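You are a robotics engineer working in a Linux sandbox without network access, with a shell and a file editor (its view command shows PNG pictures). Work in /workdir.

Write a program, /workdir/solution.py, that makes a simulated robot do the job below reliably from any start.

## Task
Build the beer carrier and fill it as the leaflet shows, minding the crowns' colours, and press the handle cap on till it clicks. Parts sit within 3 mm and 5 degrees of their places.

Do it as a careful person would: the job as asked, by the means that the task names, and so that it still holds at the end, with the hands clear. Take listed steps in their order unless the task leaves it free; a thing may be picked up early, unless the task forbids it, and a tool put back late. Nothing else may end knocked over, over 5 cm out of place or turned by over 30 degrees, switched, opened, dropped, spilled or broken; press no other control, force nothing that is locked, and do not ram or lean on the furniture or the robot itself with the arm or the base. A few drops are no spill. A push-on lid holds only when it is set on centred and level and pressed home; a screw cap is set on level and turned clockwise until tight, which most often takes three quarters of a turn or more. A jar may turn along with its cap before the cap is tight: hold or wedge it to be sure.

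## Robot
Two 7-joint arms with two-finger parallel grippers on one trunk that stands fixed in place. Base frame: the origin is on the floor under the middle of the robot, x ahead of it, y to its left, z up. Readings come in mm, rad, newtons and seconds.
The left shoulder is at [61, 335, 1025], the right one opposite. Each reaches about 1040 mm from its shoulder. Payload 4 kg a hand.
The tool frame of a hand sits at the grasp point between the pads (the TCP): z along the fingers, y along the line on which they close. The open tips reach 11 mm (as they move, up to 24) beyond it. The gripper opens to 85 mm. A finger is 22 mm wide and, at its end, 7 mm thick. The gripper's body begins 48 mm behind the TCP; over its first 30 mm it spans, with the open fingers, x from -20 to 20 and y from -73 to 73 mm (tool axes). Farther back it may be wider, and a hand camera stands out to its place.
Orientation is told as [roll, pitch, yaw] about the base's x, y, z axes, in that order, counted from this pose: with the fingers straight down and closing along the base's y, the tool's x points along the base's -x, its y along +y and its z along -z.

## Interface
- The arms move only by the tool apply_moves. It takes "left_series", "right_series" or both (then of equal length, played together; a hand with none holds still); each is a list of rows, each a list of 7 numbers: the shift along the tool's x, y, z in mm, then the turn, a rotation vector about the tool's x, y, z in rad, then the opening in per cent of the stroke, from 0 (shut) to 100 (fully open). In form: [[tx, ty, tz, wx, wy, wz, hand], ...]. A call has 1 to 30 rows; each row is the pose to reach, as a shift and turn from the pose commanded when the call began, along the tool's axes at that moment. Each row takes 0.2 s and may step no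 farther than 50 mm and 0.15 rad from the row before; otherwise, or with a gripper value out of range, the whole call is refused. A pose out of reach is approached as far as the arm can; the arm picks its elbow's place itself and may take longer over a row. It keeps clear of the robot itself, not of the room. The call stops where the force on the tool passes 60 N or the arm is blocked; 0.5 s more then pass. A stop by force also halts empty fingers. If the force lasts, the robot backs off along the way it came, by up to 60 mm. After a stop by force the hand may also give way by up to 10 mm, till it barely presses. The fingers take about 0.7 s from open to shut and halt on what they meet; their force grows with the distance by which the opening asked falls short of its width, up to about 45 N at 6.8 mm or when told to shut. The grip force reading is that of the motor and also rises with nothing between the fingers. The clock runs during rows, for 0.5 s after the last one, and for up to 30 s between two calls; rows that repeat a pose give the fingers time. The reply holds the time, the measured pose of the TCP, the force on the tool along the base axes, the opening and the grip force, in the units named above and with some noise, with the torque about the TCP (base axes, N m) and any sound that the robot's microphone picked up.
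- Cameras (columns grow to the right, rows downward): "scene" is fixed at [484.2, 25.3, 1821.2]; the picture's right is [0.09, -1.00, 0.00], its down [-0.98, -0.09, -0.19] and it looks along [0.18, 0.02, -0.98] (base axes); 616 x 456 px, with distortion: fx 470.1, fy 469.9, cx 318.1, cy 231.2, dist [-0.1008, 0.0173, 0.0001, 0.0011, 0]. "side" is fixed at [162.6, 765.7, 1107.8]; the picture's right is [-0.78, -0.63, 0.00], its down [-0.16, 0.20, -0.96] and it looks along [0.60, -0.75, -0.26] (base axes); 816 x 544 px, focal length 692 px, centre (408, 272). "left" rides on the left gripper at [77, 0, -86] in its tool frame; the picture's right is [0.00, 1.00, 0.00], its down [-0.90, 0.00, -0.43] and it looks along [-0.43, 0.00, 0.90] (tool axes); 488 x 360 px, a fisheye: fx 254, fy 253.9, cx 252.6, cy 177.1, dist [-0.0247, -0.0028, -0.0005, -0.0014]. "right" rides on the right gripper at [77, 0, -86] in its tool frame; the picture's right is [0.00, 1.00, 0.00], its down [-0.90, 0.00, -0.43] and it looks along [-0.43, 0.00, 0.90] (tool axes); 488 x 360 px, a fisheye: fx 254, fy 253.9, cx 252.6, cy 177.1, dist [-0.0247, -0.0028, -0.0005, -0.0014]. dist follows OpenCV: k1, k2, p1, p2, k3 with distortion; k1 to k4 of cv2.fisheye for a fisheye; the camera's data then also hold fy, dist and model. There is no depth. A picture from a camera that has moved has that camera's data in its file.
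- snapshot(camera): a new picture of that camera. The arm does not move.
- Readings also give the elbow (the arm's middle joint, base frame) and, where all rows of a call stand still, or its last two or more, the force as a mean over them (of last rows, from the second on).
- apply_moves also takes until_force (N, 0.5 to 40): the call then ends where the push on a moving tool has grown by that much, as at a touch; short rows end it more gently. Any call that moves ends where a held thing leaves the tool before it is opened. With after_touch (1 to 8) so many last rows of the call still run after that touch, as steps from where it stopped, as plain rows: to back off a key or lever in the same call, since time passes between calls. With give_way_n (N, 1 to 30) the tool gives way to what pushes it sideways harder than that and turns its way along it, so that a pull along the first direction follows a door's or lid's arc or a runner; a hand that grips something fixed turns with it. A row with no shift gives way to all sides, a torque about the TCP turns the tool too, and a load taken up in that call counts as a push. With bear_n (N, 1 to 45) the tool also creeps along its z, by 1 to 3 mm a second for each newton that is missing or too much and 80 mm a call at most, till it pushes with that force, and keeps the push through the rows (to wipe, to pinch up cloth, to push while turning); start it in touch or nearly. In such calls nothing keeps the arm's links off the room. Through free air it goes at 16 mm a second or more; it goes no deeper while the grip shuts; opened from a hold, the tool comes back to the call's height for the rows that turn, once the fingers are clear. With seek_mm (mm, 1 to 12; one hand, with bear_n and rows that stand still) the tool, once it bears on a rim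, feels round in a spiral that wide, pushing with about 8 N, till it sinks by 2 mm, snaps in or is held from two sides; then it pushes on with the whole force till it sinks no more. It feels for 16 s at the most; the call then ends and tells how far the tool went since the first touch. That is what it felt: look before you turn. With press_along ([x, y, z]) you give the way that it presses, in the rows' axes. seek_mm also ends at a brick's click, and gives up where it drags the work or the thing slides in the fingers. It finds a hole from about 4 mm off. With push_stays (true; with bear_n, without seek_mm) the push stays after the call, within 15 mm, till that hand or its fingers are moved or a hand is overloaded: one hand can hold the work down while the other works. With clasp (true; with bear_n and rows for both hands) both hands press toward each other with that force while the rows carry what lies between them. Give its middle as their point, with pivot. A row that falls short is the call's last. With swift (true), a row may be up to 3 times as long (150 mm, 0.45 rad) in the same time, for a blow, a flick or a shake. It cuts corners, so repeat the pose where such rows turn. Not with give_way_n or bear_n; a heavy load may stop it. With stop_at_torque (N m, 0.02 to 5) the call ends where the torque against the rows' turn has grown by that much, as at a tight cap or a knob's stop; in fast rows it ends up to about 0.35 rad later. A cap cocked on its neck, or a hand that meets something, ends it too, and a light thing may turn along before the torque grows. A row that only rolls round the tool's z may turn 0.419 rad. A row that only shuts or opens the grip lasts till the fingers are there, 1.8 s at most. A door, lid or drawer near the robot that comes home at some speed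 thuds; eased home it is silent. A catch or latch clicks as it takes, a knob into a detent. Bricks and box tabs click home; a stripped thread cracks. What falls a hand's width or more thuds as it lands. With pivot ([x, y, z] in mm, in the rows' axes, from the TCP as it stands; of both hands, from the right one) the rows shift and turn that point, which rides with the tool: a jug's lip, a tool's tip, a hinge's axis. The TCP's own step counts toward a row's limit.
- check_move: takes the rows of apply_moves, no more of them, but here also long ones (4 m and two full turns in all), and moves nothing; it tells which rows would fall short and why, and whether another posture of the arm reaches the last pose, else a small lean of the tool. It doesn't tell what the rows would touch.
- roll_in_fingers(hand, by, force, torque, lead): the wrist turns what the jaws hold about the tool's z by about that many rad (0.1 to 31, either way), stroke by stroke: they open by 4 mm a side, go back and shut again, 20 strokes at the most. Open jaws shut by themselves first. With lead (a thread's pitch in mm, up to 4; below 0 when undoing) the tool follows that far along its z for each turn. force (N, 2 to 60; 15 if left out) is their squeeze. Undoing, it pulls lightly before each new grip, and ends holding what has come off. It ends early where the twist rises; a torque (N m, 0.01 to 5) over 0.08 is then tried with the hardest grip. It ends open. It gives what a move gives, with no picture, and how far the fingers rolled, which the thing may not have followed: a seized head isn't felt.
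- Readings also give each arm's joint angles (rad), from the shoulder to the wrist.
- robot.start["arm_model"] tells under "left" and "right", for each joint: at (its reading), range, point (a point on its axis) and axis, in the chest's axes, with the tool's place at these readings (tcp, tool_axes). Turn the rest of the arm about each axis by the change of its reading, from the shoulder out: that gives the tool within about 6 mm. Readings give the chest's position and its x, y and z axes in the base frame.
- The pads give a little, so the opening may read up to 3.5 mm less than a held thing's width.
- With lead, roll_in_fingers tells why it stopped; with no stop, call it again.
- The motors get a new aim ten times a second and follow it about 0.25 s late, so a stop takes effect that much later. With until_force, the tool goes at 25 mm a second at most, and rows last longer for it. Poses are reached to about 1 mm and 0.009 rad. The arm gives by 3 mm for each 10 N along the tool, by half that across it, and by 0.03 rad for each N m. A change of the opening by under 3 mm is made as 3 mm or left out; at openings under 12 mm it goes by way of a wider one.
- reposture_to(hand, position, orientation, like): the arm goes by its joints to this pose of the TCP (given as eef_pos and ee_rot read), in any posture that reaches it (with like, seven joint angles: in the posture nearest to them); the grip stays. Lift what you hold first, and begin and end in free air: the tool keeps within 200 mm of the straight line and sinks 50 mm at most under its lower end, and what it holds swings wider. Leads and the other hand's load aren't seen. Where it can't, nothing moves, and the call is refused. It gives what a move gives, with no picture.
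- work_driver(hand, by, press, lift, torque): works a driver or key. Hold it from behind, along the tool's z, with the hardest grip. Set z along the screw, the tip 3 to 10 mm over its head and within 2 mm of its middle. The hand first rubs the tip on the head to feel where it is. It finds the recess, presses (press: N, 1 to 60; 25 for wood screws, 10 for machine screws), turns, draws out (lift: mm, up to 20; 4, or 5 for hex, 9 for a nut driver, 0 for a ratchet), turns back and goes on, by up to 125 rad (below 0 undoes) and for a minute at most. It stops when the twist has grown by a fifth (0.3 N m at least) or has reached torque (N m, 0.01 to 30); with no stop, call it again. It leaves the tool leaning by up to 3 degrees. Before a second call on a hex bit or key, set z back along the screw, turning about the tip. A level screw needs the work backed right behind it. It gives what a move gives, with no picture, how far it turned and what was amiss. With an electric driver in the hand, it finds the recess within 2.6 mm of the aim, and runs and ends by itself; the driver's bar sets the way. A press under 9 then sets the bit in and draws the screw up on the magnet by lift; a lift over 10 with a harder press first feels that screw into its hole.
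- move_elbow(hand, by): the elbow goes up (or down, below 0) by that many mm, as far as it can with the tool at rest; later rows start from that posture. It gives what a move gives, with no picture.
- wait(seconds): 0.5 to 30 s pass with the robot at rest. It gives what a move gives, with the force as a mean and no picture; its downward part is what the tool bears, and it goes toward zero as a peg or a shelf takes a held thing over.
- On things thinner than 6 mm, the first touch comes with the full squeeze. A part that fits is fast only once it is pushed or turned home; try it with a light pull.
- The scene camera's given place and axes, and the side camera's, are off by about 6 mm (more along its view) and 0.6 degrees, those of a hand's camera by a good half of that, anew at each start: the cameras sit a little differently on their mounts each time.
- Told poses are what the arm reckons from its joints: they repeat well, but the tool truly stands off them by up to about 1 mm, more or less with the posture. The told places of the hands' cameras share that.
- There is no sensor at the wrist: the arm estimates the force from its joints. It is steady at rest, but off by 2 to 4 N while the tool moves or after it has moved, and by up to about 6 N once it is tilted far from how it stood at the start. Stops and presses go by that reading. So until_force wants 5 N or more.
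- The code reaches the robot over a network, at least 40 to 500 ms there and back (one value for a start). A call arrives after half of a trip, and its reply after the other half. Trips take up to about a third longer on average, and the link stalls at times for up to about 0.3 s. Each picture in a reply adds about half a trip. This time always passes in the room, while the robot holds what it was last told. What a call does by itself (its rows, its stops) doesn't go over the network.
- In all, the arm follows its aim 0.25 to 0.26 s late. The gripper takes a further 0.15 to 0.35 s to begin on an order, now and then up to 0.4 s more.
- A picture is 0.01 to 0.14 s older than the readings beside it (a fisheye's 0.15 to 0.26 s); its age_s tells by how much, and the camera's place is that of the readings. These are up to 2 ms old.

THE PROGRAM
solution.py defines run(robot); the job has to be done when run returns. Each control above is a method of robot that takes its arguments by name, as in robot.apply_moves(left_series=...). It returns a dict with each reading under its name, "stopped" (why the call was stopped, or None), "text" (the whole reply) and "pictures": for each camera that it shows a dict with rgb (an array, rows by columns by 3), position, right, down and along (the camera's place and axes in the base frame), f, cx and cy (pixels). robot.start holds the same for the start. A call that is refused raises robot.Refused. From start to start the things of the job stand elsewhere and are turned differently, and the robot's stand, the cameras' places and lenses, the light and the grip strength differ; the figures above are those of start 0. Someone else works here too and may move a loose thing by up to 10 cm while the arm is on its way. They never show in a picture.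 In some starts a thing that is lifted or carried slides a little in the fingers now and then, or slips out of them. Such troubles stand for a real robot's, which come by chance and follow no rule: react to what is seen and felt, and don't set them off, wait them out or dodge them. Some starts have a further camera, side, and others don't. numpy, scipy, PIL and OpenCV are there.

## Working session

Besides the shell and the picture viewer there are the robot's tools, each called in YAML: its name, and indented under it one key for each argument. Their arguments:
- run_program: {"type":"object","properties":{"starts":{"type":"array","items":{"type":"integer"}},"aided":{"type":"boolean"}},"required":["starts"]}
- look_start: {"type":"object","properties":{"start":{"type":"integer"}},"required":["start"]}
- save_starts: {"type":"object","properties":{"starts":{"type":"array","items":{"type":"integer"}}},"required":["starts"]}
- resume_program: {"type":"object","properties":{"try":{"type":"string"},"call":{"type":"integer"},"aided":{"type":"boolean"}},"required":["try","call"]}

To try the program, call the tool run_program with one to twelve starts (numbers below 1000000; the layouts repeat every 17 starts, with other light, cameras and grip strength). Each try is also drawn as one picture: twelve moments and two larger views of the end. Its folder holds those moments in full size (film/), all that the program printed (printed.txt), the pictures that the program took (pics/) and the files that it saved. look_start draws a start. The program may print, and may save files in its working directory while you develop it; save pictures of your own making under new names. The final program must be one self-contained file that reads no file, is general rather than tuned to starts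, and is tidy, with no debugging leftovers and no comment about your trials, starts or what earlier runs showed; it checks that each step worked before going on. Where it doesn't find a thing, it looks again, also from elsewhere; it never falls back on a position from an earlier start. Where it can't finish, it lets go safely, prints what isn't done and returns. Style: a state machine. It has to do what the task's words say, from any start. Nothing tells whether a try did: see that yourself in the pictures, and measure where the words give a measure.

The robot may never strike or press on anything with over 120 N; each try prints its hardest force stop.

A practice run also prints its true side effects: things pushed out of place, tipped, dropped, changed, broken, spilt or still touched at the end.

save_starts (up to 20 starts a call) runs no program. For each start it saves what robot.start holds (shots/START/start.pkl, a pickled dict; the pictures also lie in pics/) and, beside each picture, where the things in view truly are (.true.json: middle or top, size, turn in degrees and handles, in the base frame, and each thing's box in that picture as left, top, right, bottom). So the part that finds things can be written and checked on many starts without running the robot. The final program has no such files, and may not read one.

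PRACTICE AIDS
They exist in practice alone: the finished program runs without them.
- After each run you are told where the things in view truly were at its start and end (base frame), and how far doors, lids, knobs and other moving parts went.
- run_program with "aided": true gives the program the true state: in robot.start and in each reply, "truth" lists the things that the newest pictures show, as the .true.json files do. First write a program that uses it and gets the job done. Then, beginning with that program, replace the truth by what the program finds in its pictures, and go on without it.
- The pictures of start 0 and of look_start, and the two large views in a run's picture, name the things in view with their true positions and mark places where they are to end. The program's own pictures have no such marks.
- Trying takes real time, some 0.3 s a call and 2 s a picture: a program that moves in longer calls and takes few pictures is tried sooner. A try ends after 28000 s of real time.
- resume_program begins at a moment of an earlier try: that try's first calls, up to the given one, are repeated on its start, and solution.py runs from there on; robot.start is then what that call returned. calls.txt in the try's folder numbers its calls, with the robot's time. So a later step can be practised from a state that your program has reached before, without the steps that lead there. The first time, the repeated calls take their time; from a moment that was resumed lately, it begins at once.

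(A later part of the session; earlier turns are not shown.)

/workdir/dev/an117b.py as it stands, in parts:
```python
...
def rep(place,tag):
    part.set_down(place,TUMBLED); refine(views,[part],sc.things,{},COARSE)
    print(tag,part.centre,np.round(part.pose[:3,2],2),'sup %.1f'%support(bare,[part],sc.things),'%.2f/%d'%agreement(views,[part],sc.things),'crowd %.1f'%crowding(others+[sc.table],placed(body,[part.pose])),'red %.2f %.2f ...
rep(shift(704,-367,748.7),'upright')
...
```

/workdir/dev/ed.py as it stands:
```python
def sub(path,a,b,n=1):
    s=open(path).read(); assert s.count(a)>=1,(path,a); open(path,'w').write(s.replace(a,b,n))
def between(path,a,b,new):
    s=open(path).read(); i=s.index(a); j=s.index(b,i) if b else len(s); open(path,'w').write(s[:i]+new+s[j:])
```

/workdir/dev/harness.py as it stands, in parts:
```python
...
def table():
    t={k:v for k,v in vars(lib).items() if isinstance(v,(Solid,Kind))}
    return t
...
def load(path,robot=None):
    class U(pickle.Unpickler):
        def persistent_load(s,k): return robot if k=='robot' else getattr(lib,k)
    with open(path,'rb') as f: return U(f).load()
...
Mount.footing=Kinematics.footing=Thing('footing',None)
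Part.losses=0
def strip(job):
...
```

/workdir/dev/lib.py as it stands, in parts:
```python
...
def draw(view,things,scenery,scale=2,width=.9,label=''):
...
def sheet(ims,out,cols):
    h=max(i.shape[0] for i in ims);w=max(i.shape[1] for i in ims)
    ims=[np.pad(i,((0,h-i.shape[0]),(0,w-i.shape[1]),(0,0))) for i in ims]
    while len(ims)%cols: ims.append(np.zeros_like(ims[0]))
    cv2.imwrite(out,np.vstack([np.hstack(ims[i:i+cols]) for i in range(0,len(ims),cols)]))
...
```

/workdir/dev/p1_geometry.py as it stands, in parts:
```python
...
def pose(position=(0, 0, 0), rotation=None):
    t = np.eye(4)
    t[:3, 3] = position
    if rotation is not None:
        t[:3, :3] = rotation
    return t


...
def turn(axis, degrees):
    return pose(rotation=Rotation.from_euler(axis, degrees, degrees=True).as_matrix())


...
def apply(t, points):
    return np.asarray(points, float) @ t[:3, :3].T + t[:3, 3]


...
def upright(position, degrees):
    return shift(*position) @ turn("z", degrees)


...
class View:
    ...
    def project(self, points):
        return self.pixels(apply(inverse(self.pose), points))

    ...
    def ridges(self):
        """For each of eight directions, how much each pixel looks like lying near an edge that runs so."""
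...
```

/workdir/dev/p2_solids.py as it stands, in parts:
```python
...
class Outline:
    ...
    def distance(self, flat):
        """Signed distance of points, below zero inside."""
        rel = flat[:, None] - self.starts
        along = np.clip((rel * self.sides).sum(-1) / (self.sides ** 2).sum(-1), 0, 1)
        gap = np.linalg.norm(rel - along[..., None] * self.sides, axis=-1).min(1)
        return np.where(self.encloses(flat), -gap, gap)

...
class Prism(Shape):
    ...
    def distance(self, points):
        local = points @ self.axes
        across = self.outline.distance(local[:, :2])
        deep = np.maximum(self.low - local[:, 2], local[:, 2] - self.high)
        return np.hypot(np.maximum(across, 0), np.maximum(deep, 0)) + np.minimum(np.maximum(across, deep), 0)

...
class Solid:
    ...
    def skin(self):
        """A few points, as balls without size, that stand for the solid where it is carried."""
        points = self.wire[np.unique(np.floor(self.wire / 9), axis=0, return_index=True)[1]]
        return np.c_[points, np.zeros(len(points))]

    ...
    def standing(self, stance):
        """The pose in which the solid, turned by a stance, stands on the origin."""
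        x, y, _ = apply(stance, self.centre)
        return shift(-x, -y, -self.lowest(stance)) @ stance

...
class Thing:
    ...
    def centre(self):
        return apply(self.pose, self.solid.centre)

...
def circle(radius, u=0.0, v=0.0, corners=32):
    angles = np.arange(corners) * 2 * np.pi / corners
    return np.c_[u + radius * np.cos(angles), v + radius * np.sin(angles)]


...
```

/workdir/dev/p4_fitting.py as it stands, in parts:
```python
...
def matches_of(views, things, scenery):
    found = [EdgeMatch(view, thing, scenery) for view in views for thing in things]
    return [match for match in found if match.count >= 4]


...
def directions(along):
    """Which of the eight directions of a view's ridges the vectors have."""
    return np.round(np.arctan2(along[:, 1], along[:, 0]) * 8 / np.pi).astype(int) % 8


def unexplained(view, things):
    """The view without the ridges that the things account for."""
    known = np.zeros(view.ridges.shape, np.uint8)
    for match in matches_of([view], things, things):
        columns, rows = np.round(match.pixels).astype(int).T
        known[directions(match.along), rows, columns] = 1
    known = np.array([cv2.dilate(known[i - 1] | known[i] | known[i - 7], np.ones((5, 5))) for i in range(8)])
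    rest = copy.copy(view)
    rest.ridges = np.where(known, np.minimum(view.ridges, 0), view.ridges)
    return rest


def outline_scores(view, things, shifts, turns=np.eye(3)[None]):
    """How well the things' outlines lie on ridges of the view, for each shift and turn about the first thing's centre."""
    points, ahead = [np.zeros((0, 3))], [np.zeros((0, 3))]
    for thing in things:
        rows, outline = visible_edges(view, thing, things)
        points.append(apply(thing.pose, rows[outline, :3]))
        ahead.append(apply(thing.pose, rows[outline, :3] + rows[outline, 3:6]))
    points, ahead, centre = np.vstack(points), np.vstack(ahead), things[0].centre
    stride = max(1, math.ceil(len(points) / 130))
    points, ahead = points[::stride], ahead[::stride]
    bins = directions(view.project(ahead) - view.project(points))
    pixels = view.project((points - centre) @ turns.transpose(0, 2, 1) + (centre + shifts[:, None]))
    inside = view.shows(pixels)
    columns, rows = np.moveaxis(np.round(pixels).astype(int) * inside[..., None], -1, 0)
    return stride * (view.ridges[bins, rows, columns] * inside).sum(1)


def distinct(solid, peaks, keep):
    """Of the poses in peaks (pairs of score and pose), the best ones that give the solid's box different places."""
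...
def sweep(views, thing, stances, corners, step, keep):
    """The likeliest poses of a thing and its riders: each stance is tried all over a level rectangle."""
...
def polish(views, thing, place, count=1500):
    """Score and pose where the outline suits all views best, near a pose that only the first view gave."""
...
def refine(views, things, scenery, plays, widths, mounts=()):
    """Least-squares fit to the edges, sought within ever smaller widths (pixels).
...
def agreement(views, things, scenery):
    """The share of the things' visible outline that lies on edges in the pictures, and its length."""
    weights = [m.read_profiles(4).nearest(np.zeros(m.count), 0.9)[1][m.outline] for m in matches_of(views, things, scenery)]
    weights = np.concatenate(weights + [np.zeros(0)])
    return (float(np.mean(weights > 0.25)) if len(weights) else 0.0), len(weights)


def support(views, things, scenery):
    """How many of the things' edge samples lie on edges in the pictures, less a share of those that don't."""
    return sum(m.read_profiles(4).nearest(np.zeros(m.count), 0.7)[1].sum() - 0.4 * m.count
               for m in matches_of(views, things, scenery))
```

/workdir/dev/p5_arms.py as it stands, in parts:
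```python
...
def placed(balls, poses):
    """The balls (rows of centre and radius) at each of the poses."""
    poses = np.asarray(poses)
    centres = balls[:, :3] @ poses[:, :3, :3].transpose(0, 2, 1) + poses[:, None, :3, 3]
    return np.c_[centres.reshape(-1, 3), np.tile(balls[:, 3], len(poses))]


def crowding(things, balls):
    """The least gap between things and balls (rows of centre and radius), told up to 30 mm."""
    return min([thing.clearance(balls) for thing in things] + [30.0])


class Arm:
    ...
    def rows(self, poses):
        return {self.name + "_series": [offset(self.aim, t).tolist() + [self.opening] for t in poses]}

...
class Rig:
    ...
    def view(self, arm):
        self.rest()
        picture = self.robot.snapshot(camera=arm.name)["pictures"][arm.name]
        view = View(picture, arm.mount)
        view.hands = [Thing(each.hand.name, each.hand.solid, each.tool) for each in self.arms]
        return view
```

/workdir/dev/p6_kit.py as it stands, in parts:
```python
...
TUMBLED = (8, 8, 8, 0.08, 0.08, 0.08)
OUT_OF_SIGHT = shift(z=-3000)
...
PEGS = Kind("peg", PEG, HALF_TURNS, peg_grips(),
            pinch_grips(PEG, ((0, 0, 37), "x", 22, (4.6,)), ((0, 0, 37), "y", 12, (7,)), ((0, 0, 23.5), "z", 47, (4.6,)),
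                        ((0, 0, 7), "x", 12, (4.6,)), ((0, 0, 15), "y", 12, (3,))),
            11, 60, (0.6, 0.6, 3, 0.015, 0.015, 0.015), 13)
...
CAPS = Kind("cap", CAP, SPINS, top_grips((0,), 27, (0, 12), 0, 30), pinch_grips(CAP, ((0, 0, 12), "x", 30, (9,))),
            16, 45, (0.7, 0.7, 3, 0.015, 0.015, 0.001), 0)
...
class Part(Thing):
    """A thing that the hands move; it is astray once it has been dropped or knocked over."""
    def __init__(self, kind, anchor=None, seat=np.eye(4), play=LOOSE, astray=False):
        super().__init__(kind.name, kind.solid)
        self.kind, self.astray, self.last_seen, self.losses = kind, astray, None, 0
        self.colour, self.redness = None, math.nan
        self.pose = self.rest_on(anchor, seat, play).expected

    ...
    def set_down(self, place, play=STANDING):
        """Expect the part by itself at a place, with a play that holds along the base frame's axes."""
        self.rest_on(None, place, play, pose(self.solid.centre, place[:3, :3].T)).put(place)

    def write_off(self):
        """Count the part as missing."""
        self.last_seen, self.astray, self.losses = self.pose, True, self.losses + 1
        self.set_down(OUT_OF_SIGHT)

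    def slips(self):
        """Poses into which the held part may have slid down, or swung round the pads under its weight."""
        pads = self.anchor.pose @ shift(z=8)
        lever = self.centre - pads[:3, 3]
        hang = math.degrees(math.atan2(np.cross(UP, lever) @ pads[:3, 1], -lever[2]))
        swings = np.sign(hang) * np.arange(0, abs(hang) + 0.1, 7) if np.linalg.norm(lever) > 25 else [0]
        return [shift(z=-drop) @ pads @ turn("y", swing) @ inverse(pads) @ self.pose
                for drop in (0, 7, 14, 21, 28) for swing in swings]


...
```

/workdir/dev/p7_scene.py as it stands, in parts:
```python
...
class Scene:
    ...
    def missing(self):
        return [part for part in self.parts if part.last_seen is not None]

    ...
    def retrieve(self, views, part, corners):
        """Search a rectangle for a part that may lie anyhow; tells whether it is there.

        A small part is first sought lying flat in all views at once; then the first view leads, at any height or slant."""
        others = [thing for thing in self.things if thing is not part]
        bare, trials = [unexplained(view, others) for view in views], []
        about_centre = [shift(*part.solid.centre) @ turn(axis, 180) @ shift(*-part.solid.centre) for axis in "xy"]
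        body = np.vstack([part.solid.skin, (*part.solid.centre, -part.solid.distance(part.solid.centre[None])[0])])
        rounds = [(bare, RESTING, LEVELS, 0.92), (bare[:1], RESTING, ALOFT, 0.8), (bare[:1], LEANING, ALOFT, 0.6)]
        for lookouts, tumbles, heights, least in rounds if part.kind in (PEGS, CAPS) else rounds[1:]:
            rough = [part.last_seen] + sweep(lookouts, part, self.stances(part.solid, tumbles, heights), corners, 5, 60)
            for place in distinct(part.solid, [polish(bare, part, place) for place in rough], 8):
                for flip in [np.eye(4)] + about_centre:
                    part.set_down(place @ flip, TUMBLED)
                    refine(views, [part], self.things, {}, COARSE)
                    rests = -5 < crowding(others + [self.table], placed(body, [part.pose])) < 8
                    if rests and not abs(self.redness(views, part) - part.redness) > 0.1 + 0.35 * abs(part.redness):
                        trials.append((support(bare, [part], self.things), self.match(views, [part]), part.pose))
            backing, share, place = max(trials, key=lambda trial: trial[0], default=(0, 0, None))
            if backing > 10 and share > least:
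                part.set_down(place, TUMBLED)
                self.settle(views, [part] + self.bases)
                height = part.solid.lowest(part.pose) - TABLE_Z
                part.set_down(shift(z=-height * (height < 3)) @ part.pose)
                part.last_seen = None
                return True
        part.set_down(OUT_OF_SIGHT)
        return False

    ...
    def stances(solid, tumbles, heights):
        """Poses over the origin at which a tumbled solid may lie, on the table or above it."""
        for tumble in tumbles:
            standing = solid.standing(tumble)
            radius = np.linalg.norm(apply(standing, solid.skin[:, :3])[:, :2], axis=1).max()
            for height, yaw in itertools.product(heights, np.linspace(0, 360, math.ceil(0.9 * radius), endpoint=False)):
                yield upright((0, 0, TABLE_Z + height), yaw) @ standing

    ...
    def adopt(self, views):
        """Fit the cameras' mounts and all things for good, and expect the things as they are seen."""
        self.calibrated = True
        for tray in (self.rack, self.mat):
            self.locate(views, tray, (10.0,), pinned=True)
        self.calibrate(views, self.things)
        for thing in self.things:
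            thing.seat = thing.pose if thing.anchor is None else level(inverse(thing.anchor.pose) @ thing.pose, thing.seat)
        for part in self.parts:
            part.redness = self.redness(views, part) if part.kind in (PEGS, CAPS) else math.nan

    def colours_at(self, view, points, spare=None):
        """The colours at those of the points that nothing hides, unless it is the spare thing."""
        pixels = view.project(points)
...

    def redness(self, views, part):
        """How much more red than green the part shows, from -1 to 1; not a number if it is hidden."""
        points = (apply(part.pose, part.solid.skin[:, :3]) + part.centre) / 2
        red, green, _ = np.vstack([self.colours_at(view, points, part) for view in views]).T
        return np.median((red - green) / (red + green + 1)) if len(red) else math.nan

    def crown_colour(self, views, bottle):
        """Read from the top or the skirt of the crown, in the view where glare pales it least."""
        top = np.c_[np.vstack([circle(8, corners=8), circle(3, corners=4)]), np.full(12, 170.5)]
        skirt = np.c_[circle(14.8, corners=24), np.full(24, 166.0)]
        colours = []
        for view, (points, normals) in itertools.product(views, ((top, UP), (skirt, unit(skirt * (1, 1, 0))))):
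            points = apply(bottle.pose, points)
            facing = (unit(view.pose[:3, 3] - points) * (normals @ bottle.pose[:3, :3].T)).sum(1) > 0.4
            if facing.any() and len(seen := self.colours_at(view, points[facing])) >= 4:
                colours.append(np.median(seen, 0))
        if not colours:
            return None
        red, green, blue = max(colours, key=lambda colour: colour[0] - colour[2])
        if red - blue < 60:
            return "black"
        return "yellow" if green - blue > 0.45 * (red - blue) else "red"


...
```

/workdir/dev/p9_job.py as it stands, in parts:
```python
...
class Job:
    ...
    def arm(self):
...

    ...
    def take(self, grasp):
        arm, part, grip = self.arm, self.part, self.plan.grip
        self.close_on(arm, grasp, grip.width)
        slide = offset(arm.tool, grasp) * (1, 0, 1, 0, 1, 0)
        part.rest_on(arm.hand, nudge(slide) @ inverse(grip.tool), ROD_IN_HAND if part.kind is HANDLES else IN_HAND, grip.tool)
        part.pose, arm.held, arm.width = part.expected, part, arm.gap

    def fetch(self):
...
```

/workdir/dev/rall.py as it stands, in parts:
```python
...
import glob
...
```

```bash
cd /workdir/dev; cat /tmp/rall.txt | cut -c1-150; grep -E "^== (retrieve|fetch|choose)|PRINT|INJECT|RETRIEVE|plan |FIT.*peg|SKIP" ../runs/029_start132/log.txt | cut -c1-200 | sed -n '/INJECT/,/SKIP/p'; ls ../runs/029_start132/fit | grep R
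```

```text
s/014_start30/fit/R0080_18.pkl peg True [ 627. -217.  755.] 0.64/96 red 0.15 miss 20.0 cpu 96
s/014_start30/fit/R0100_23.pkl peg True [ 606. -217.  760.] 0.98/98 red 0.21 miss 2.0 cpu 50
s/014_start30/fit/R0146_30.pkl end panel False [    0.     0. -2876.] 0.00/0 red 0.23 miss 3670.0 cpu 619
s/014_start30/fit/R0159_34.pkl end panel False [    0.     0. -2876.] 0.00/0 red 0.18 miss 3670.0 cpu 635
s/014_start30/fit/R0174_38.pkl end panel True [721. 302. 874.] 0.96/416 red 0.10 miss 3.0 cpu 150
s/014_start31/fit/R0118_22.pkl end panel True [705. 294. 815.] 0.94/636 red 0.00 miss 1.0 cpu 156
s/014_start31/fit/R0297_43.pkl peg False [    0.     0. -2976.] 0.00/0 red 0.19 miss 3801.0 cpu 101
s/014_start31/fit/R0311_47.pkl peg True [ 635. -174.  772.] 0.89/107 red 0.21 miss 2.0 cpu 51
s/014_start31/fit/R0420_63.pkl side rail True [704. 322. 780.] 0.95/500 red -0.23 miss 3.0 cpu 127
s/014_start31/fit/R0509_76.pkl cross divider True [647. 186. 770.] 0.98/256 red 0.12 miss 2.0 cpu 75
s/014_start31/fit/R0532_81.pkl cross divider True [651. 183. 770.] 0.92/190 red 0.12 miss 3.0 cpu 76
/014_start31/fit/R0805_121.pkl bottle True [ 751. -231.  835.] 0.95/284 red 0.27 miss 76.0 cpu 76
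/014_start31/fit/R0922_139.pkl handle True [ 590. -282.  767.] 0.92/501 red 0.23 miss - cpu 117
s/015_start32/fit/R0388_53.pkl cross divider True [680. 223. 766.] 0.95/276 red 0.07 miss 1.0 cpu 76
s/015_start32/fit/R0414_59.pkl cross divider True [680. 223. 766.] 1.00/258 red 0.06 miss 1.0 cpu 82
s/015_start39/fit/R0160_27.pkl end panel True [683. 413. 873.] 0.74/492 red 0.03 miss 144.0 cpu 635
  INJECTED DROP peg [643.51 163.79 851.04]
PRINT carry: the peg slipped out of the left hand
== retrieve @270 t527 far left peg
  RETRIEVE R0286_36 peg True [540.94  -7.01 787.19] rpy [164.94 -17.92 -84.19] centre [535.58 -14.57 765.59] 0.86/63 cpu 32.6
== choose @286 t558 
  plan far left peg, set on the table left part 8 grip [193] margin 0.5 cost 4.6
== fetch @286 t558 far left peg, set on the table
  FIT 0293_37 peg moved [0.0 0.0 0.0 | 0.0 0.0 0.0] 0.22/54 cpu 0.1
PRINT fetch: the peg is not where it was
== retrieve @293 t607 far left peg, set on the table
  RETRIEVE R0312_41 peg False [    0.     0. -3000.] rpy [0. 0. 0.] centre [    0.      0.  -2976.5] 0.00/0 cpu 93.1
PRINT retrieve: the peg is not in sight
== retrieve @312 t647 far left peg, set on the table
  RETRIEVE R0325_45 peg False [    0.     0. -3000.] rpy [0. 0. 0.] centre [    0.      0.  -2976.5] 0.00/0 cpu 79.1
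PRINT retrieve: the peg is not in sight
== retrieve @325 t702 far left peg, set on the table
  RETRIEVE R0343_49 peg False [    0.     0. -3000.] rpy [0. 0. 0.] centre [    0.      0.  -2976.5] 0.00/0 cpu 97.1
PRINT retrieve: the peg is not in sight
== retrieve @343 t768 far left peg, set on the table
  RETRIEVE R0360_53 peg False [    0.     0. -3000.] rpy [0. 0. 0.] centre [    0.      0.  -2976.5] 0.00/0 cpu 95.9
PRINT retrieve: the peg is not in sight
== retrieve @360 t833 far left peg, set on the table
  RETRIEVE R0371_57 peg False [    0.     0. -3000.] rpy [0. 0. 0.] centre [    0.      0.  -2976.5] 0.00/0 cpu 80.9
PRINT retrieve: the peg is not in sight
== retrieve @371 t884 far left peg, set on the table
  RETRIEVE R0387_61 peg False [    0.     0. -3000.] rpy [0. 0. 0.] centre [    0.      0.  -2976.5] 0.00/0 cpu 97.4
PRINT retrieve: the peg is not in sight
== retrieve @387 t948 far left peg, set on the table
  RETRIEVE R0405_65 peg False [    0.     0. -3000.] rpy [0. 0. 0.] centre [    0.      0.  -2976.5] 0.00/0 cpu 88.2
PRINT retrieve: the peg is not in sight
  SKIP far left peg
R0286_36.pkl
R0312_41.pkl
R0325_45.pkl
R0343_49.pkl
R0360_53.pkl
R0371_57.pkl
R0387_61.pkl
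R0405_65.pkl
```

```bash
cd /workdir/dev; pkill -f rall.py; cat > an132.py <<'E'
from harness import *
import glob
ims=[]
for tag in ('0286','0312','0360'):
    sc,views,part,corners=load(glob.glob(f'/workdir/runs/029_start132/fit/R{tag}_*.pkl')[0])
    others=[t for t in sc.things if t is not part]; bare=[unexplained(v,others) for v in views]
    best=None
    for yaw in (3,93,183,273):
        place=upright((688,156,740),yaw)@part.solid.standing(turn('x',90))
        part.set_down(place,TUMBLED); refine(views,[part],sc.things,{},COARSE)
        s=support(bare,[part],sc.things)
        if best is None or s>best[0]: best=(s,part.pose,yaw)
    part.set_down(best[1])
    print(tag,corners,best[2],part.centre,'sup %.1f'%best[0],['%.2f/%d'%agreement([v],[part],sc.things) for v in views],'red %.2f %.2f'%(sc.redness(views,part),part.redness),'ridge',[outline_scores(v,[part],np.zeros((1,3))).round() for v in bare])
    for v in views:
        im=draw(v,[],sc.things,1.3,label=tag); x,y=(v.project(part.centre)*1.3).astype(int); cv2.circle(im,(int(x),int(y)),35,(0,255,255),1); ims.append(im)
    ims+=[np.zeros_like(im)]*(3-len(views))
sheet(ims,'/workdir/v/a.png',3)
E
OMP_NUM_THREADS=1 python an132.py; grep -n "ridges" -B2 -A22 p1_geometry.py | sed -n 1,60p
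```

```text
0286 ((505.0, np.float64(-26.00551500398973)), (885, np.float64(353.99448499601027))) 3 [689.75 154.39 742.96] sup 25.5 ['0.92/37', '0.85/20', '1.00/20'] red 0.19 0.18 ridge [array([18.], dtype=float32), array([6.], dtype=float32), array([13.], dtype=float32)]
0312 ((505.0, np.float64(-204.57399235865674)), (885, np.float64(175.42600764134326))) 3 [687.63 156.37 747.05] sup 23.3 ['1.00/25', '0.94/16', '0.00/0'] red 0.20 0.18 ridge [array([9.], dtype=float32), array([11.], dtype=float32), array([2.], dtype=float32)]
0360 ((505.0, np.float64(-484.57399235865677)), (885, np.float64(-104.57399235865677))) 3 [687.46 157.26 744.3 ] sup 22.2 ['0.95/19', '1.00/17', '0.00/0'] red 0.23 0.18 ridge [array([10.], dtype=float32), array([7.], dtype=float32), array([1.], dtype=float32)]
127-
128-    @functools.cached_property
129:    def ridges(self):
130-        """For each of eight directions, how much each pixel looks like lying near an edge that runs so."""
131-        soft = cv2.GaussianBlur(self.image, (0, 0), 1.0)
132-        gain = np.sqrt(130 / (soft.mean(-1) + 30)) / 8
133-        across, down = cv2.Sobel(soft, cv2.CV_32F, 1, 0), cv2.Sobel(soft, cv2.CV_32F, 0, 1)
134-        sizes = [gain * np.linalg.norm(down * math.cos(a) - across * math.sin(a), axis=-1)
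135-                 for a in np.arange(8) * math.pi / 8]
136-        maps = []
137-        for i, size in enumerate(sizes):
138-            clean = np.maximum(size - sizes[i - 4], 0)
139-            near = cv2.GaussianBlur(cv2.dilate(clean ** 2 / (clean ** 2 + 7.0 ** 2), np.ones((3, 3))), (0, 0), 1.5)
140-            maps.append(near - 0.6 * cv2.GaussianBlur(near, (0, 0), 10))
141-        return np.array(maps)
142-
143-    def shows(self, pixels, margin=3.0):
144-        height, width = self.image.shape[:2]
145-        inside = ((pixels >= margin) & (pixels <= np.array([width, height]) - 1 - margin)).all(-1)
146-        if self.fisheye:
147-            inside &= np.linalg.norm((pixels - self.centre) / self.focal, axis=-1) < 1.02
148-        return inside
149-
150-    def light(self, pixels):
151-        """The picture in linear light, sampled at a two-dimensional array of pixels."""
```

View /workdir/v/a.png

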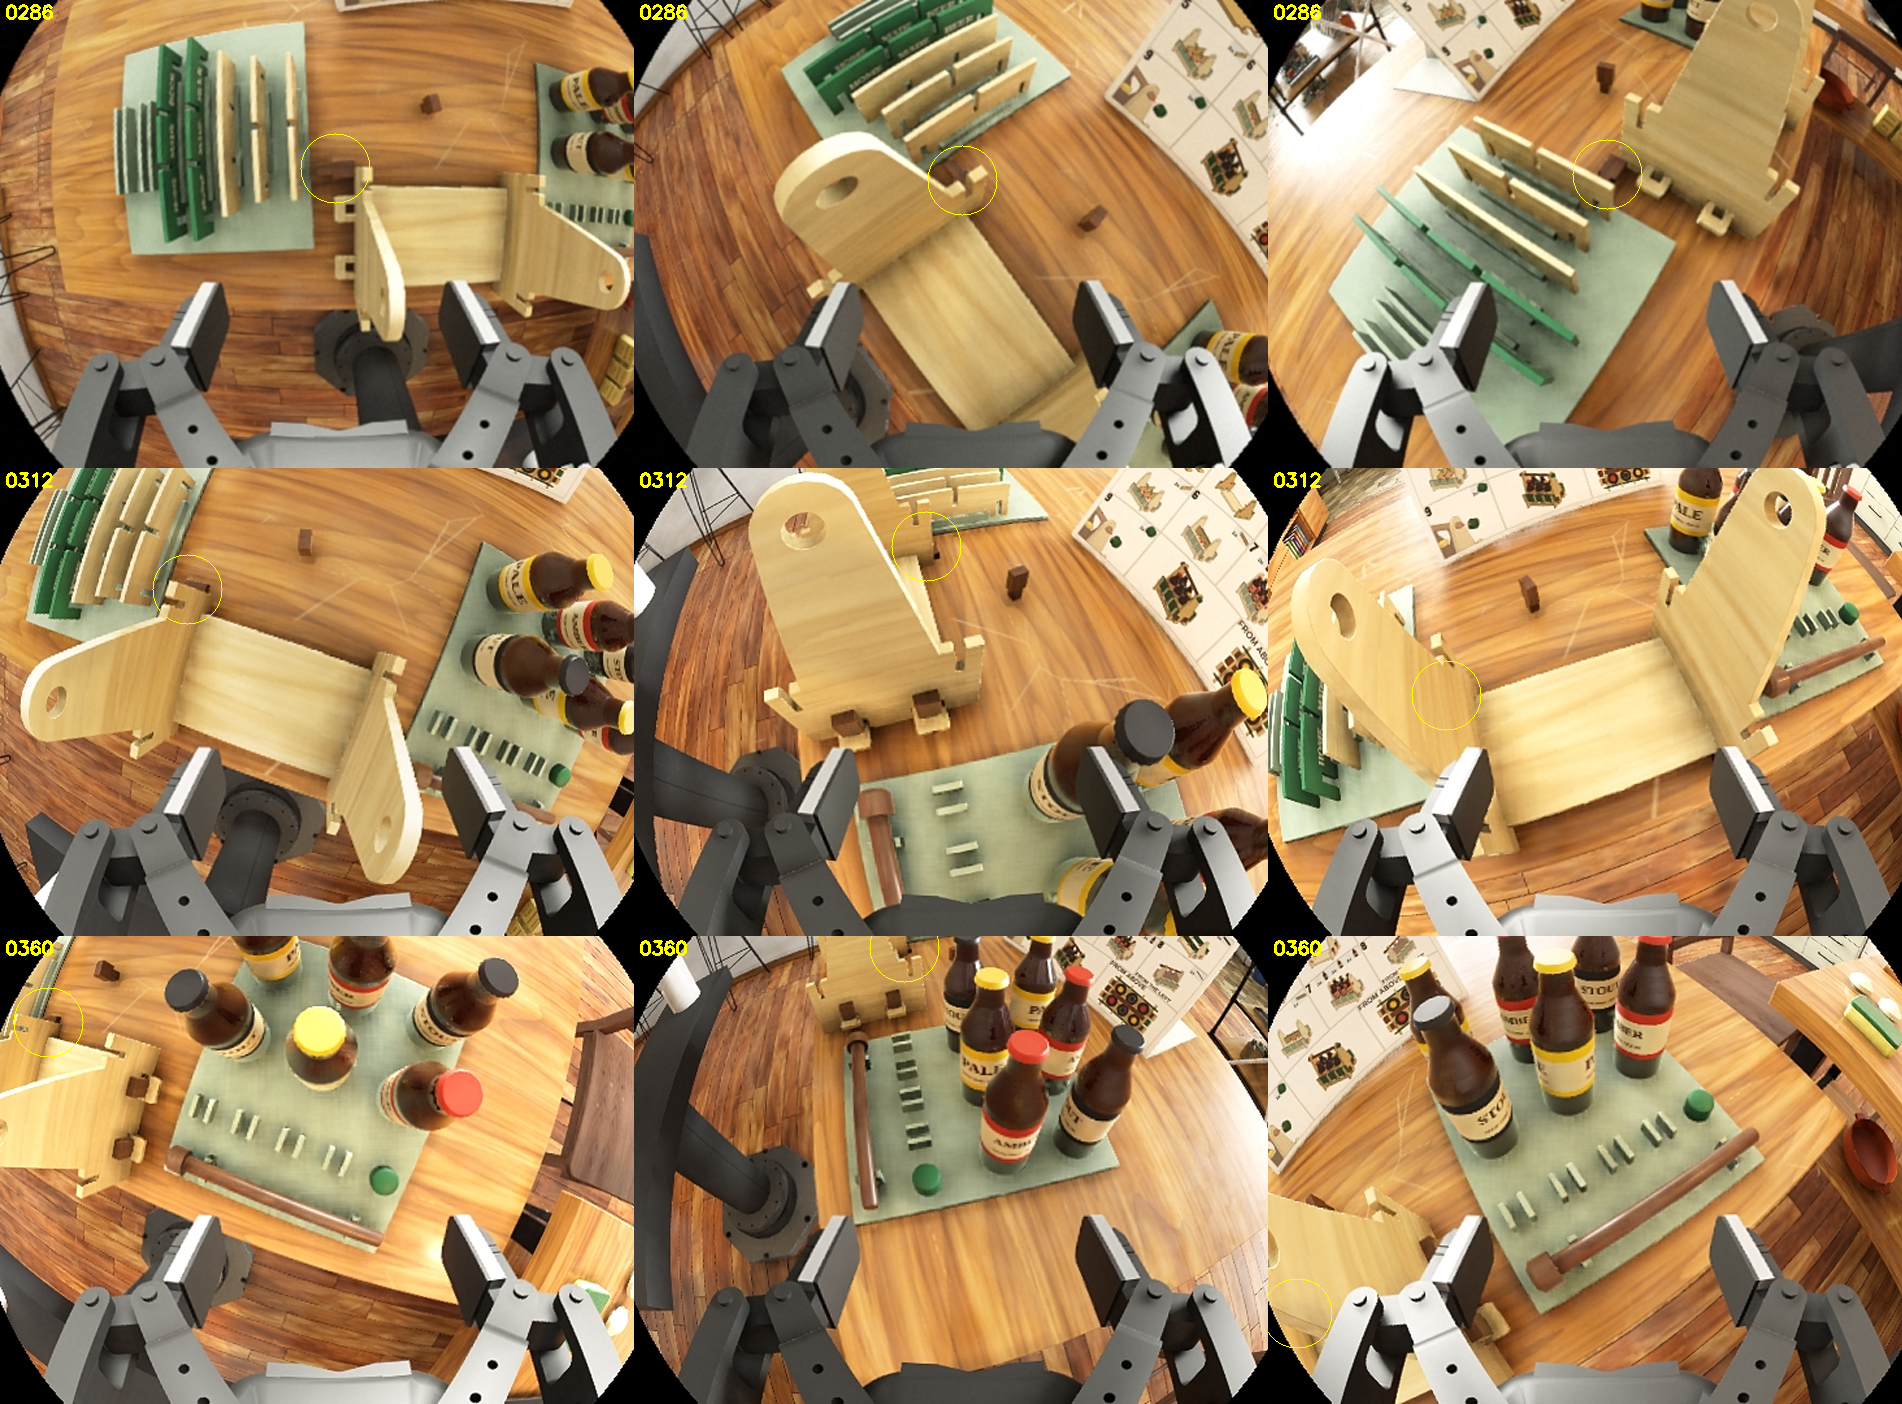

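```bash
cd /workdir/dev; cat > tint.py <<'E'
from harness import *
import glob
def tint(sc,views,part):
    pts=(apply(part.pose,part.solid.skin[:,:3])+part.centre)/2
    c=np.vstack([sc.colours_at(v,pts,part) for v in views]); return np.median(c,0) if len(c)>8 else None
for run in sys.argv[1:]:
    fs=sorted(glob.glob(f'/workdir/runs/{run}/fit/0*.pkl')); rows={'peg':[],'cap':[]}; table=[]
    for f in fs[1:40]:
        sc,views,*_=load(f)
        for v in views:
            for p in sc.parts:
                if p.name in rows and p.anchor in (None,sc.mat) and 200<np.linalg.norm(p.centre-v.pose[:3,3])<520 and (t:=tint(sc,[v],p)) is not None: rows[p.name].append(t)
            g=np.array([(x,y,740) for x in range(520,860,20) for y in range(-100,140,20)],float); c=sc.colours_at(v,g)
            if len(c)>30: table.append(np.percentile(c.sum(1),[5,50]))
    out=run
    for k,r in rows.items():
        r=np.array(r); b=r.sum(1); red=(r[:,0]-r[:,1])/(r[:,0]+r[:,1]+1)
        out+=f' | {k} n{len(r)} b {np.percentile(b,[5,50,95]).round()} red {np.percentile(red,[5,50,95]).round(2)}'
    print(out,'| table',np.median(table,0).round(),np.min(table,0).round(),flush=True)
E
OMP_NUM_THREADS=1 python tint.py 029_start130 029_start132 029_start133 029_start134 024_start101 024_start107 024_start111 024_start115 024_start116 024_start118 024_start119 026_start113 026_start114
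```

```text
029_start130 | peg n63 b [ 57.  92. 167.] red [0.12 0.26 0.34] | cap n7 b [137. 163. 198.] red [-0.31 -0.27 -0.26] | table [189. 274.] [ 62. 192.]
029_start132 | peg n84 b [ 98. 165. 317.] red [0.15 0.26 0.33] | cap n10 b [149. 254. 345.] red [-0.28 -0.25 -0.21] | table [271. 408.] [141. 302.]
029_start133 | peg n66 b [127. 184. 285.] red [0.13 0.25 0.33] | cap n7 b [235. 247. 309.] red [-0.3  -0.29 -0.27] | table [304. 467.] [170. 385.]
029_start134 | peg n107 b [100. 155. 269.] red [0.14 0.26 0.34] | cap n13 b [195. 247. 277.] red [-0.32 -0.3  -0.27] | table [293. 409.] [141. 277.]
024_start101 | peg n69 b [120. 175. 281.] red [0.09 0.21 0.29] | cap n10 b [123. 249. 277.] red [-0.35 -0.33 -0.3 ] | table [330. 452.] [116. 404.]
024_start107 | peg n66 b [113. 174. 286.] red [0.12 0.24 0.32] | cap n8 b [240. 273. 318.] red [-0.31 -0.29 -0.28] | table [321. 442.] [195. 352.]
024_start111 | peg n65 b [111. 158. 265.] red [0.14 0.25 0.34] | cap n10 b [ 88. 226. 260.] red [-0.29 -0.27 -0.23] | table [271. 397.] [110. 321.]
024_start115 | peg n68 b [108. 162. 281.] red [0.15 0.25 0.33] | cap n8 b [213. 245. 281.] red [-0.29 -0.28 -0.27] | table [302. 422.] [169. 375.]
024_start116 | peg n73 b [108. 153. 276.] red [0.14 0.26 0.32] | cap n10 b [137. 244. 304.] red [-0.29 -0.28 -0.26] | table [247. 395.] [154. 331.]
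024_start118 | peg n66 b [104. 147. 251.] red [0.13 0.23 0.32] | cap n9 b [124. 213. 234.] red [-0.37 -0.31 -0.29] | table [274. 387.] [ 93. 304.]
024_start119 | peg n72 b [103. 145. 254.] red [0.12 0.22 0.3 ] | cap n11 b [ 72. 220. 264.] red [-0.32 -0.3  -0.28] | table [281. 386.] [144. 349.]
026_start113 | peg n124 b [104. 147. 254.] red [0.13 0.27 0.33] | cap n14 b [ 92. 203. 240.] red [-0.29 -0.29 -0.28] | table [267. 393.] [130. 334.]
026_start114 | peg n109 b [ 86. 128. 229.] red [0.09 0.23 0.32] | cap n11 b [157. 212. 255.] red [-0.33 -0.27 -0.22] | table [223. 305.] [129. 253.]
```

```bash
cd /workdir/dev; python - <<'E'
from ed import *
between('p4_fitting.py','def unexplained(','def outline_scores(','''def unexplained(view, things, likely):
    """The view with only those ridges that lie by likely pixels and that the things don't account for."""
    known = np.zeros(view.ridges.shape, np.uint8)
    for match in matches_of([view], things, things):
        columns, rows = np.round(match.pixels).astype(int).T
        known[directions(match.along), rows, columns] = 1
    known = np.array([cv2.dilate(known[i - 1] | known[i] | known[i - 7], np.ones((5, 5))) for i in range(8)])
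    near = cv2.dilate(cv2.erode(likely.astype(np.uint8), np.ones((3, 3))), np.ones((11, 11)))
    rest = copy.copy(view)
    rest.ridges = np.where(near > known, view.ridges, np.minimum(view.ridges, 0))
    return rest


''')
sub('p6_kit.py','''        self.kind, self.astray, self.last_seen, self.losses = kind, astray, None, 0
        self.colour, self.redness = None, math.nan
''','''        self.kind, self.astray, self.colour, self.tint = kind, astray, None, None
        self.missing, self.last_seen, self.losses = False, None, 0
''')
between('p6_kit.py','    def write_off(','    def slips(','''    def write_off(self):
        """Count the part as missing; a place where it was found but never taken hold of does not count as its last."""
        self.last_seen = self.pose if self.last_seen is None else self.last_seen
        self.missing, self.astray, self.losses = True, True, self.losses + 1
        self.set_down(OUT_OF_SIGHT)

    def may_show(self, colours):
        """Which colours the part may have: any, or if its tint is known, those about as red and not much brighter."""
        if self.tint is None:
            return np.ones(colours.shape[:-1], bool)
        redness, own = ((c[..., 0] - c[..., 1]) / (c[..., 0] + c[..., 1] + 1) for c in (colours, self.tint))
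        return (np.abs(redness - own) < 0.1 + 0.35 * abs(own)) & (colours.sum(-1) < 1.8 * self.tint.sum())

''')
sub('p7_scene.py','if part.last_seen is not None]','if part.missing]')
sub('p7_scene.py','bare, trials = [unexplained(view, others) for view in views], []','bare, trials = [unexplained(view, others, part.may_show(view.image)) for view in views], []')
sub('p7_scene.py','''                    if rests and not abs(self.redness(views, part) - part.redness) > 0.1 + 0.35 * abs(part.redness):
''','''                    if rests and (tint := self.tint(views, part)) is not None and part.may_show(tint):
''')
sub('p7_scene.py','''                part.last_seen = None
''','''                part.missing = False
''')
sub('p7_scene.py','part.redness = self.redness(views, part) if part.kind in (PEGS, CAPS) else math.nan','part.tint = self.tint(views, part) if part.kind in (PEGS, CAPS) else None')
between('p7_scene.py','    def redness(','    def crown_colour(','''    def tint(self, views, part):
        """The part's middle colour in the views; None if it is hidden."""
        points = (apply(part.pose, part.solid.skin[:, :3]) + part.centre) / 2
        colours = np.vstack([self.colours_at(view, points, part) for view in views])
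        return np.median(colours, 0) if len(colours) else None

''')
sub('p9_job.py','''        part.pose, arm.held, arm.width = part.expected, part, arm.gap
''','''        part.pose, part.last_seen, arm.held, arm.width = part.expected, None, part, arm.gap
''')
sub('harness.py','Part.losses=0','Part.losses=0; Part.missing=False; Part.tint=None')
E
grep -n "last_seen\|redness" p[0-9]_*.py dry*.py fake.py | cut -c1-170
cat > rall.py <<'E'
"""redo saved searches, compare with the truth"""
from harness import *
import glob
tints={}
def tint_of(f,name):
    d=os.path.dirname(f)
    if (d,name) not in tints:
        cs=[]
        for g in sorted(glob.glob(d+'/0*.pkl'))[2:12]:
            sc,views,*_=load(g); cs+=[t for p in sc.parts if p.name==name and (t:=sc.tint(views,p)) is not None]
        tints[d,name]=np.median(cs,0)
    return tints[d,name]
for f in sys.argv[1:]:
    sc,views,part,corners=load(f); t=time.process_time()
    if part.name in('peg','cap') and part.tint is None: part.tint=tint_of(f,part.name)
    r=sc.retrieve(views,part,corners)
    tr=[np.array(x['centre']) for x in getattr(sc,'truth',[]) if part.name in x['name'] and 'centre' in x]
    print(f[-30:],part.name,r,part.centre.round(),part.pose[:3,2].round(1),'%.2f/%d'%agreement(views,[part],sc.things),'tint',part.tint,sc.tint(views,part),'miss',min([np.linalg.norm(c-part.centre) for c in tr],default=np.nan).round() if tr else '-',f'cpu {time.process_time()-t:.0f}',flush=True)
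E
R=../runs; (OMP_NUM_THREADS=1 python rall.py $R/029_start132/fit/R0286* $R/029_start132/fit/R0343* $R/029_start132/fit/R0312* $R/029_start134/fit/R* $R/024_start117/fit/R* > /tmp/r1.txt 2>&1 &); OMP_NUM_THREADS=1 timeout 500 python rall.py $R/014_start30/fit/R0080* $R/014_start30/fit/R0100* $R/014_start31/fit/R0297* $R/014_start31/fit/R0311* $R/029_start132/fit/R0387* > /tmp/r2.txt 2>&1; sleep 30; cat /tmp/r1.txt /tmp/r2.txt | cut -c1-200
```

```text
p6_kit.py:99:        self.missing, self.last_seen, self.losses = False, None, 0
p6_kit.py:126:        self.last_seen = self.pose if self.last_seen is None else self.last_seen
p6_kit.py:134:        redness, own = ((c[..., 0] - c[..., 1]) / (c[..., 0] + c[..., 1] + 1) for c in (colours, self.tint))
p6_kit.py:135:        return (np.abs(redness - own) < 0.1 + 0.35 * abs(own)) & (colours.sum(-1) < 1.8 * self.tint.sum())
p7_scene.py:54:        ghosts = [Thing(part.name, part.solid, shift(z=TABLE_Z + 8 - part.solid.lowest(part.last_seen)) @ part.last_seen)
p7_scene.py:167:            rough = [part.last_seen] + sweep(lookouts, part, self.stances(part.solid, tumbles, heights), corners, 5, 60)
p9_job.py:214:        y = np.clip(apply(part.last_seen, part.solid.centre)[1] + (0, 0, 0, 280, -280, 0, 540, -540)[self.tries], -400, 460)
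p9_job.py:363:        part.pose, part.last_seen, arm.held, arm.width = part.expected, None, part, arm.gap
/029_start132/fit/R0286_36.pkl peg True [502. 137. 764.] [ 0.2 -0.3  0.9] 0.60/75 tint [68.82 44.22 26.07] [125.03  65.32  36.22] miss 187.0 cpu 96
/029_start132/fit/R0343_49.pkl peg False [    0.     0. -2976.] [0. 0. 1.] 0.00/0 tint [68.82 44.22 26.07] [169.26 121.33  67.54] miss 3789.0 cpu 90
/029_start132/fit/R0312_41.pkl peg False [    0.     0. -2976.] [0. 0. 1.] 0.00/0 tint [68.82 44.22 26.07] [208.41 138.59  82.61] miss 3789.0 cpu 90
/029_start134/fit/R0129_20.pkl peg True [746.  20. 751.] [ 0.1  1.  -0. ] 0.98/122 tint [71.86 45.61 25.64] [120.45  74.03  46.22] miss 1.0 cpu 29
/024_start117/fit/R0712_86.pkl cap True [ 706. -368.  759.] [ 0. -0.  1.] 0.91/125 tint [ 60.87 104.55  63.72] [ 69.99 121.75  80.29] miss - cpu 50
s/014_start30/fit/R0080_18.pkl peg True [ 632. -217.  784.] [ 0.4 -0.  -0.9] 0.71/102 tint [85.36 74.71 54.44] [103.16 100.09  73.28] miss 34.0 cpu 93
s/014_start30/fit/R0100_23.pkl peg True [ 631. -217.  790.] [-0.2 -0.   1. ] 0.78/141 tint [85.36 74.71 54.44] [102.52 101.54  74.62] miss 38.0 cpu 89
s/014_start31/fit/R0297_43.pkl peg True [ 634. -176.  772.] [0.  0.1 1. ] 0.93/57 tint [81.78 46.75 24.89] [109.03  62.29  35.51] miss 3.0 cpu 30
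s/014_start31/fit/R0311_47.pkl peg True [ 635. -174.  772.] [0. 0. 1.] 0.89/107 tint [81.78 46.75 24.89] [109.66  71.98  42.91] miss 2.0 cpu 49
/029_start132/fit/R0387_61.pkl peg False [    0.     0. -2976.] [0. 0. 1.] 0.00/0 tint [68.82 44.22 26.07] [175.39 120.53  62.11] miss 3789.0 cpu 84
```

```bash
cd /workdir/dev; sed -i 's/< 1.8 \* self.tint.sum()/< 2.1 * self.tint.sum()/' p6_kit.py; cat > an132b.py <<'E'
from harness import *
import glob
sc,views,part,corners=load(glob.glob(f'/workdir/runs/029_start132/fit/R0286_*.pkl')[0]); part.tint=np.array([68.8,44.2,26.])
others=[t for t in sc.things if t is not part]; bare=[unexplained(v,others,part.may_show(v.image)) for v in views]
body = np.vstack([part.solid.skin, (*part.solid.centre, -part.solid.distance(part.solid.centre[None])[0])])
def rep(place,tag):
    r0=[float(outline_scores(v,[part],np.zeros((1,3)))[0].round()) for v in bare if part.put(place) is None]
    part.set_down(place,TUMBLED); refine(views,[part],sc.things,{},COARSE)
    print(tag,r0,part.centre.round(),np.round(part.pose[:3,2],1),'sup %.1f'%support(bare,[part],sc.things),'%.2f/%d'%agreement(views,[part],sc.things),'crowd %.1f'%crowding(others+[sc.table],placed(body,[part.pose])),sc.tint(views,part))
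rep(upright((688,156,740),3)@part.solid.standing(turn('x',90)),'truth')
rough=sweep(bare,part,sc.stances(part.solid,RESTING,LEVELS),corners,5,60)
print([tuple(apply(p,part.solid.centre).round().astype(int).tolist()) for p in rough[:40]])
pol=[polish(bare,part,p) for p in rough]
for p in distinct(part.solid,pol,14): rep(p,'d')
ims=[]
for v,b in zip(views,bare): ims.append(cv2.resize(np.dstack([np.clip(b.ridges.max(0)*400,0,255),part.may_show(v.image)*90,v.image.mean(-1)*.6]).astype(np.uint8),None,fx=1.3,fy=1.3))
sheet(ims,'/workdir/v/a.png',3)
E
OMP_NUM_THREADS=1 python an132b.py
```

```text
truth [15.0, 4.0, 14.0] [690. 154. 743.] [ 0. -1. -0.] sup 25.5 0.92/77 crowd -4.3 [103.23  69.09  45.29]
[(768, 39, 764), (505, 156, 775), (520, 14, 746), (520, 14, 755), (510, 141, 788), (525, 19, 770), (505, 151, 760), (520, -21, 764), (525, 9, 788), (687, 151, 764), (687, 151, 772), (530, -26, 775), (505, 176, 775), (525, 4, 772), (692, 156, 746), (520, -1, 764), (763, 44, 772), (525, -16, 788), (505, -21, 751), (510, -16, 760), (535, -11, 770), (520, -21, 772), (535, -26, 751), (530, -16, 764), (535, 24, 775), (505, 9, 775), (525, -26, 760), (530, -16, 755), (515, 4, 760), (505, 9, 760), (515, 14, 775), (530, -16, 760), (530, -21, 746), (520, -26, 746), (525, -21, 751), (520, 9, 775), (535, 9, 788), (535, -11, 772), (515, 4, 751), (510, 4, 746)]
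d [20.0, 6.0, 20.0] [690. 153. 745.] [ 0.1 -1.  -0.3] sup 7.4 0.76/74 crowd -9.0 [103.13  69.41  46.32]
d [18.0, 13.0, 15.0] [509. 152. 778.] [-0.  -1.  -0.2] sup -6.9 0.58/96 crowd 6.0 [134.26  68.62  45.6 ]
d [16.0, 13.0, 16.0] [520.  19. 746.] [ 0.2 -0.8 -0.6] sup -12.0 0.59/83 crowd -15.3 [145.04  92.98  48.55]
d [16.0, 13.0, 15.0] [504. 138. 768.] [-0.2  0.2 -0.9] sup 4.3 0.81/73 crowd 2.6 [93.12 60.23 40.  ]
d [11.0, 19.0, 13.0] [504. 175. 769.] [-0.2 -0.4 -0.9] sup -13.5 0.53/73 crowd 3.0 [152.51  83.84  41.21]
d [17.0, 7.0, 13.0] [690. 144. 749.] [ 0.1 -0.4 -0.9] sup -8.1 0.53/83 crowd -17.0 [102.15  68.57  45.47]
d [19.0, 8.0, 13.0] [525.   3. 776.] [ 0.2 -0.2 -1. ] sup -17.0 0.52/85 crowd 2.6 [158.26 105.13  55.26]
d [16.0, 11.0, 15.0] [768.  38. 761.] [ 0.3 -0.4 -0.9] sup -5.0 0.60/47 crowd -10.4 [117.78  73.31  33.64]
d [5.0, 10.0, 9.0] [531. -18. 743.] [-0.2 -0.5 -0.9] sup 11.3 0.81/67 crowd -23.1 [121.99  78.49  39.86]
d [19.0, 9.0, 11.0] [514.   7. 730.] [ 0.5 -0.9 -0.2] sup -17.9 0.53/77 crowd -21.2 [143.92  93.4   48.37]
d [24.0, 2.0, 14.0] [526. -22. 742.] [-0.8 -0.4 -0.4] sup -9.8 0.58/67 crowd -18.3 [140.87  91.02  46.3 ]
d [16.0, 10.0, 14.0] [527.  45. 771.] [ 0.2 -0.9 -0.4] sup -18.4 0.57/88 crowd 0.8 [142.57  90.7   46.36]
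d [13.0, 9.0, 6.0] [507. -20. 745.] [0.9 0.5 0. ] sup -25.7 0.41/104 crowd -6.5 [157.49 101.98  51.94]
d [25.0, 9.0, 10.0] [513.   3. 733.] [ 1.  -0.3 -0.1] sup 2.8 0.70/47 crowd -21.7 [147.23  95.02  49.41]
```

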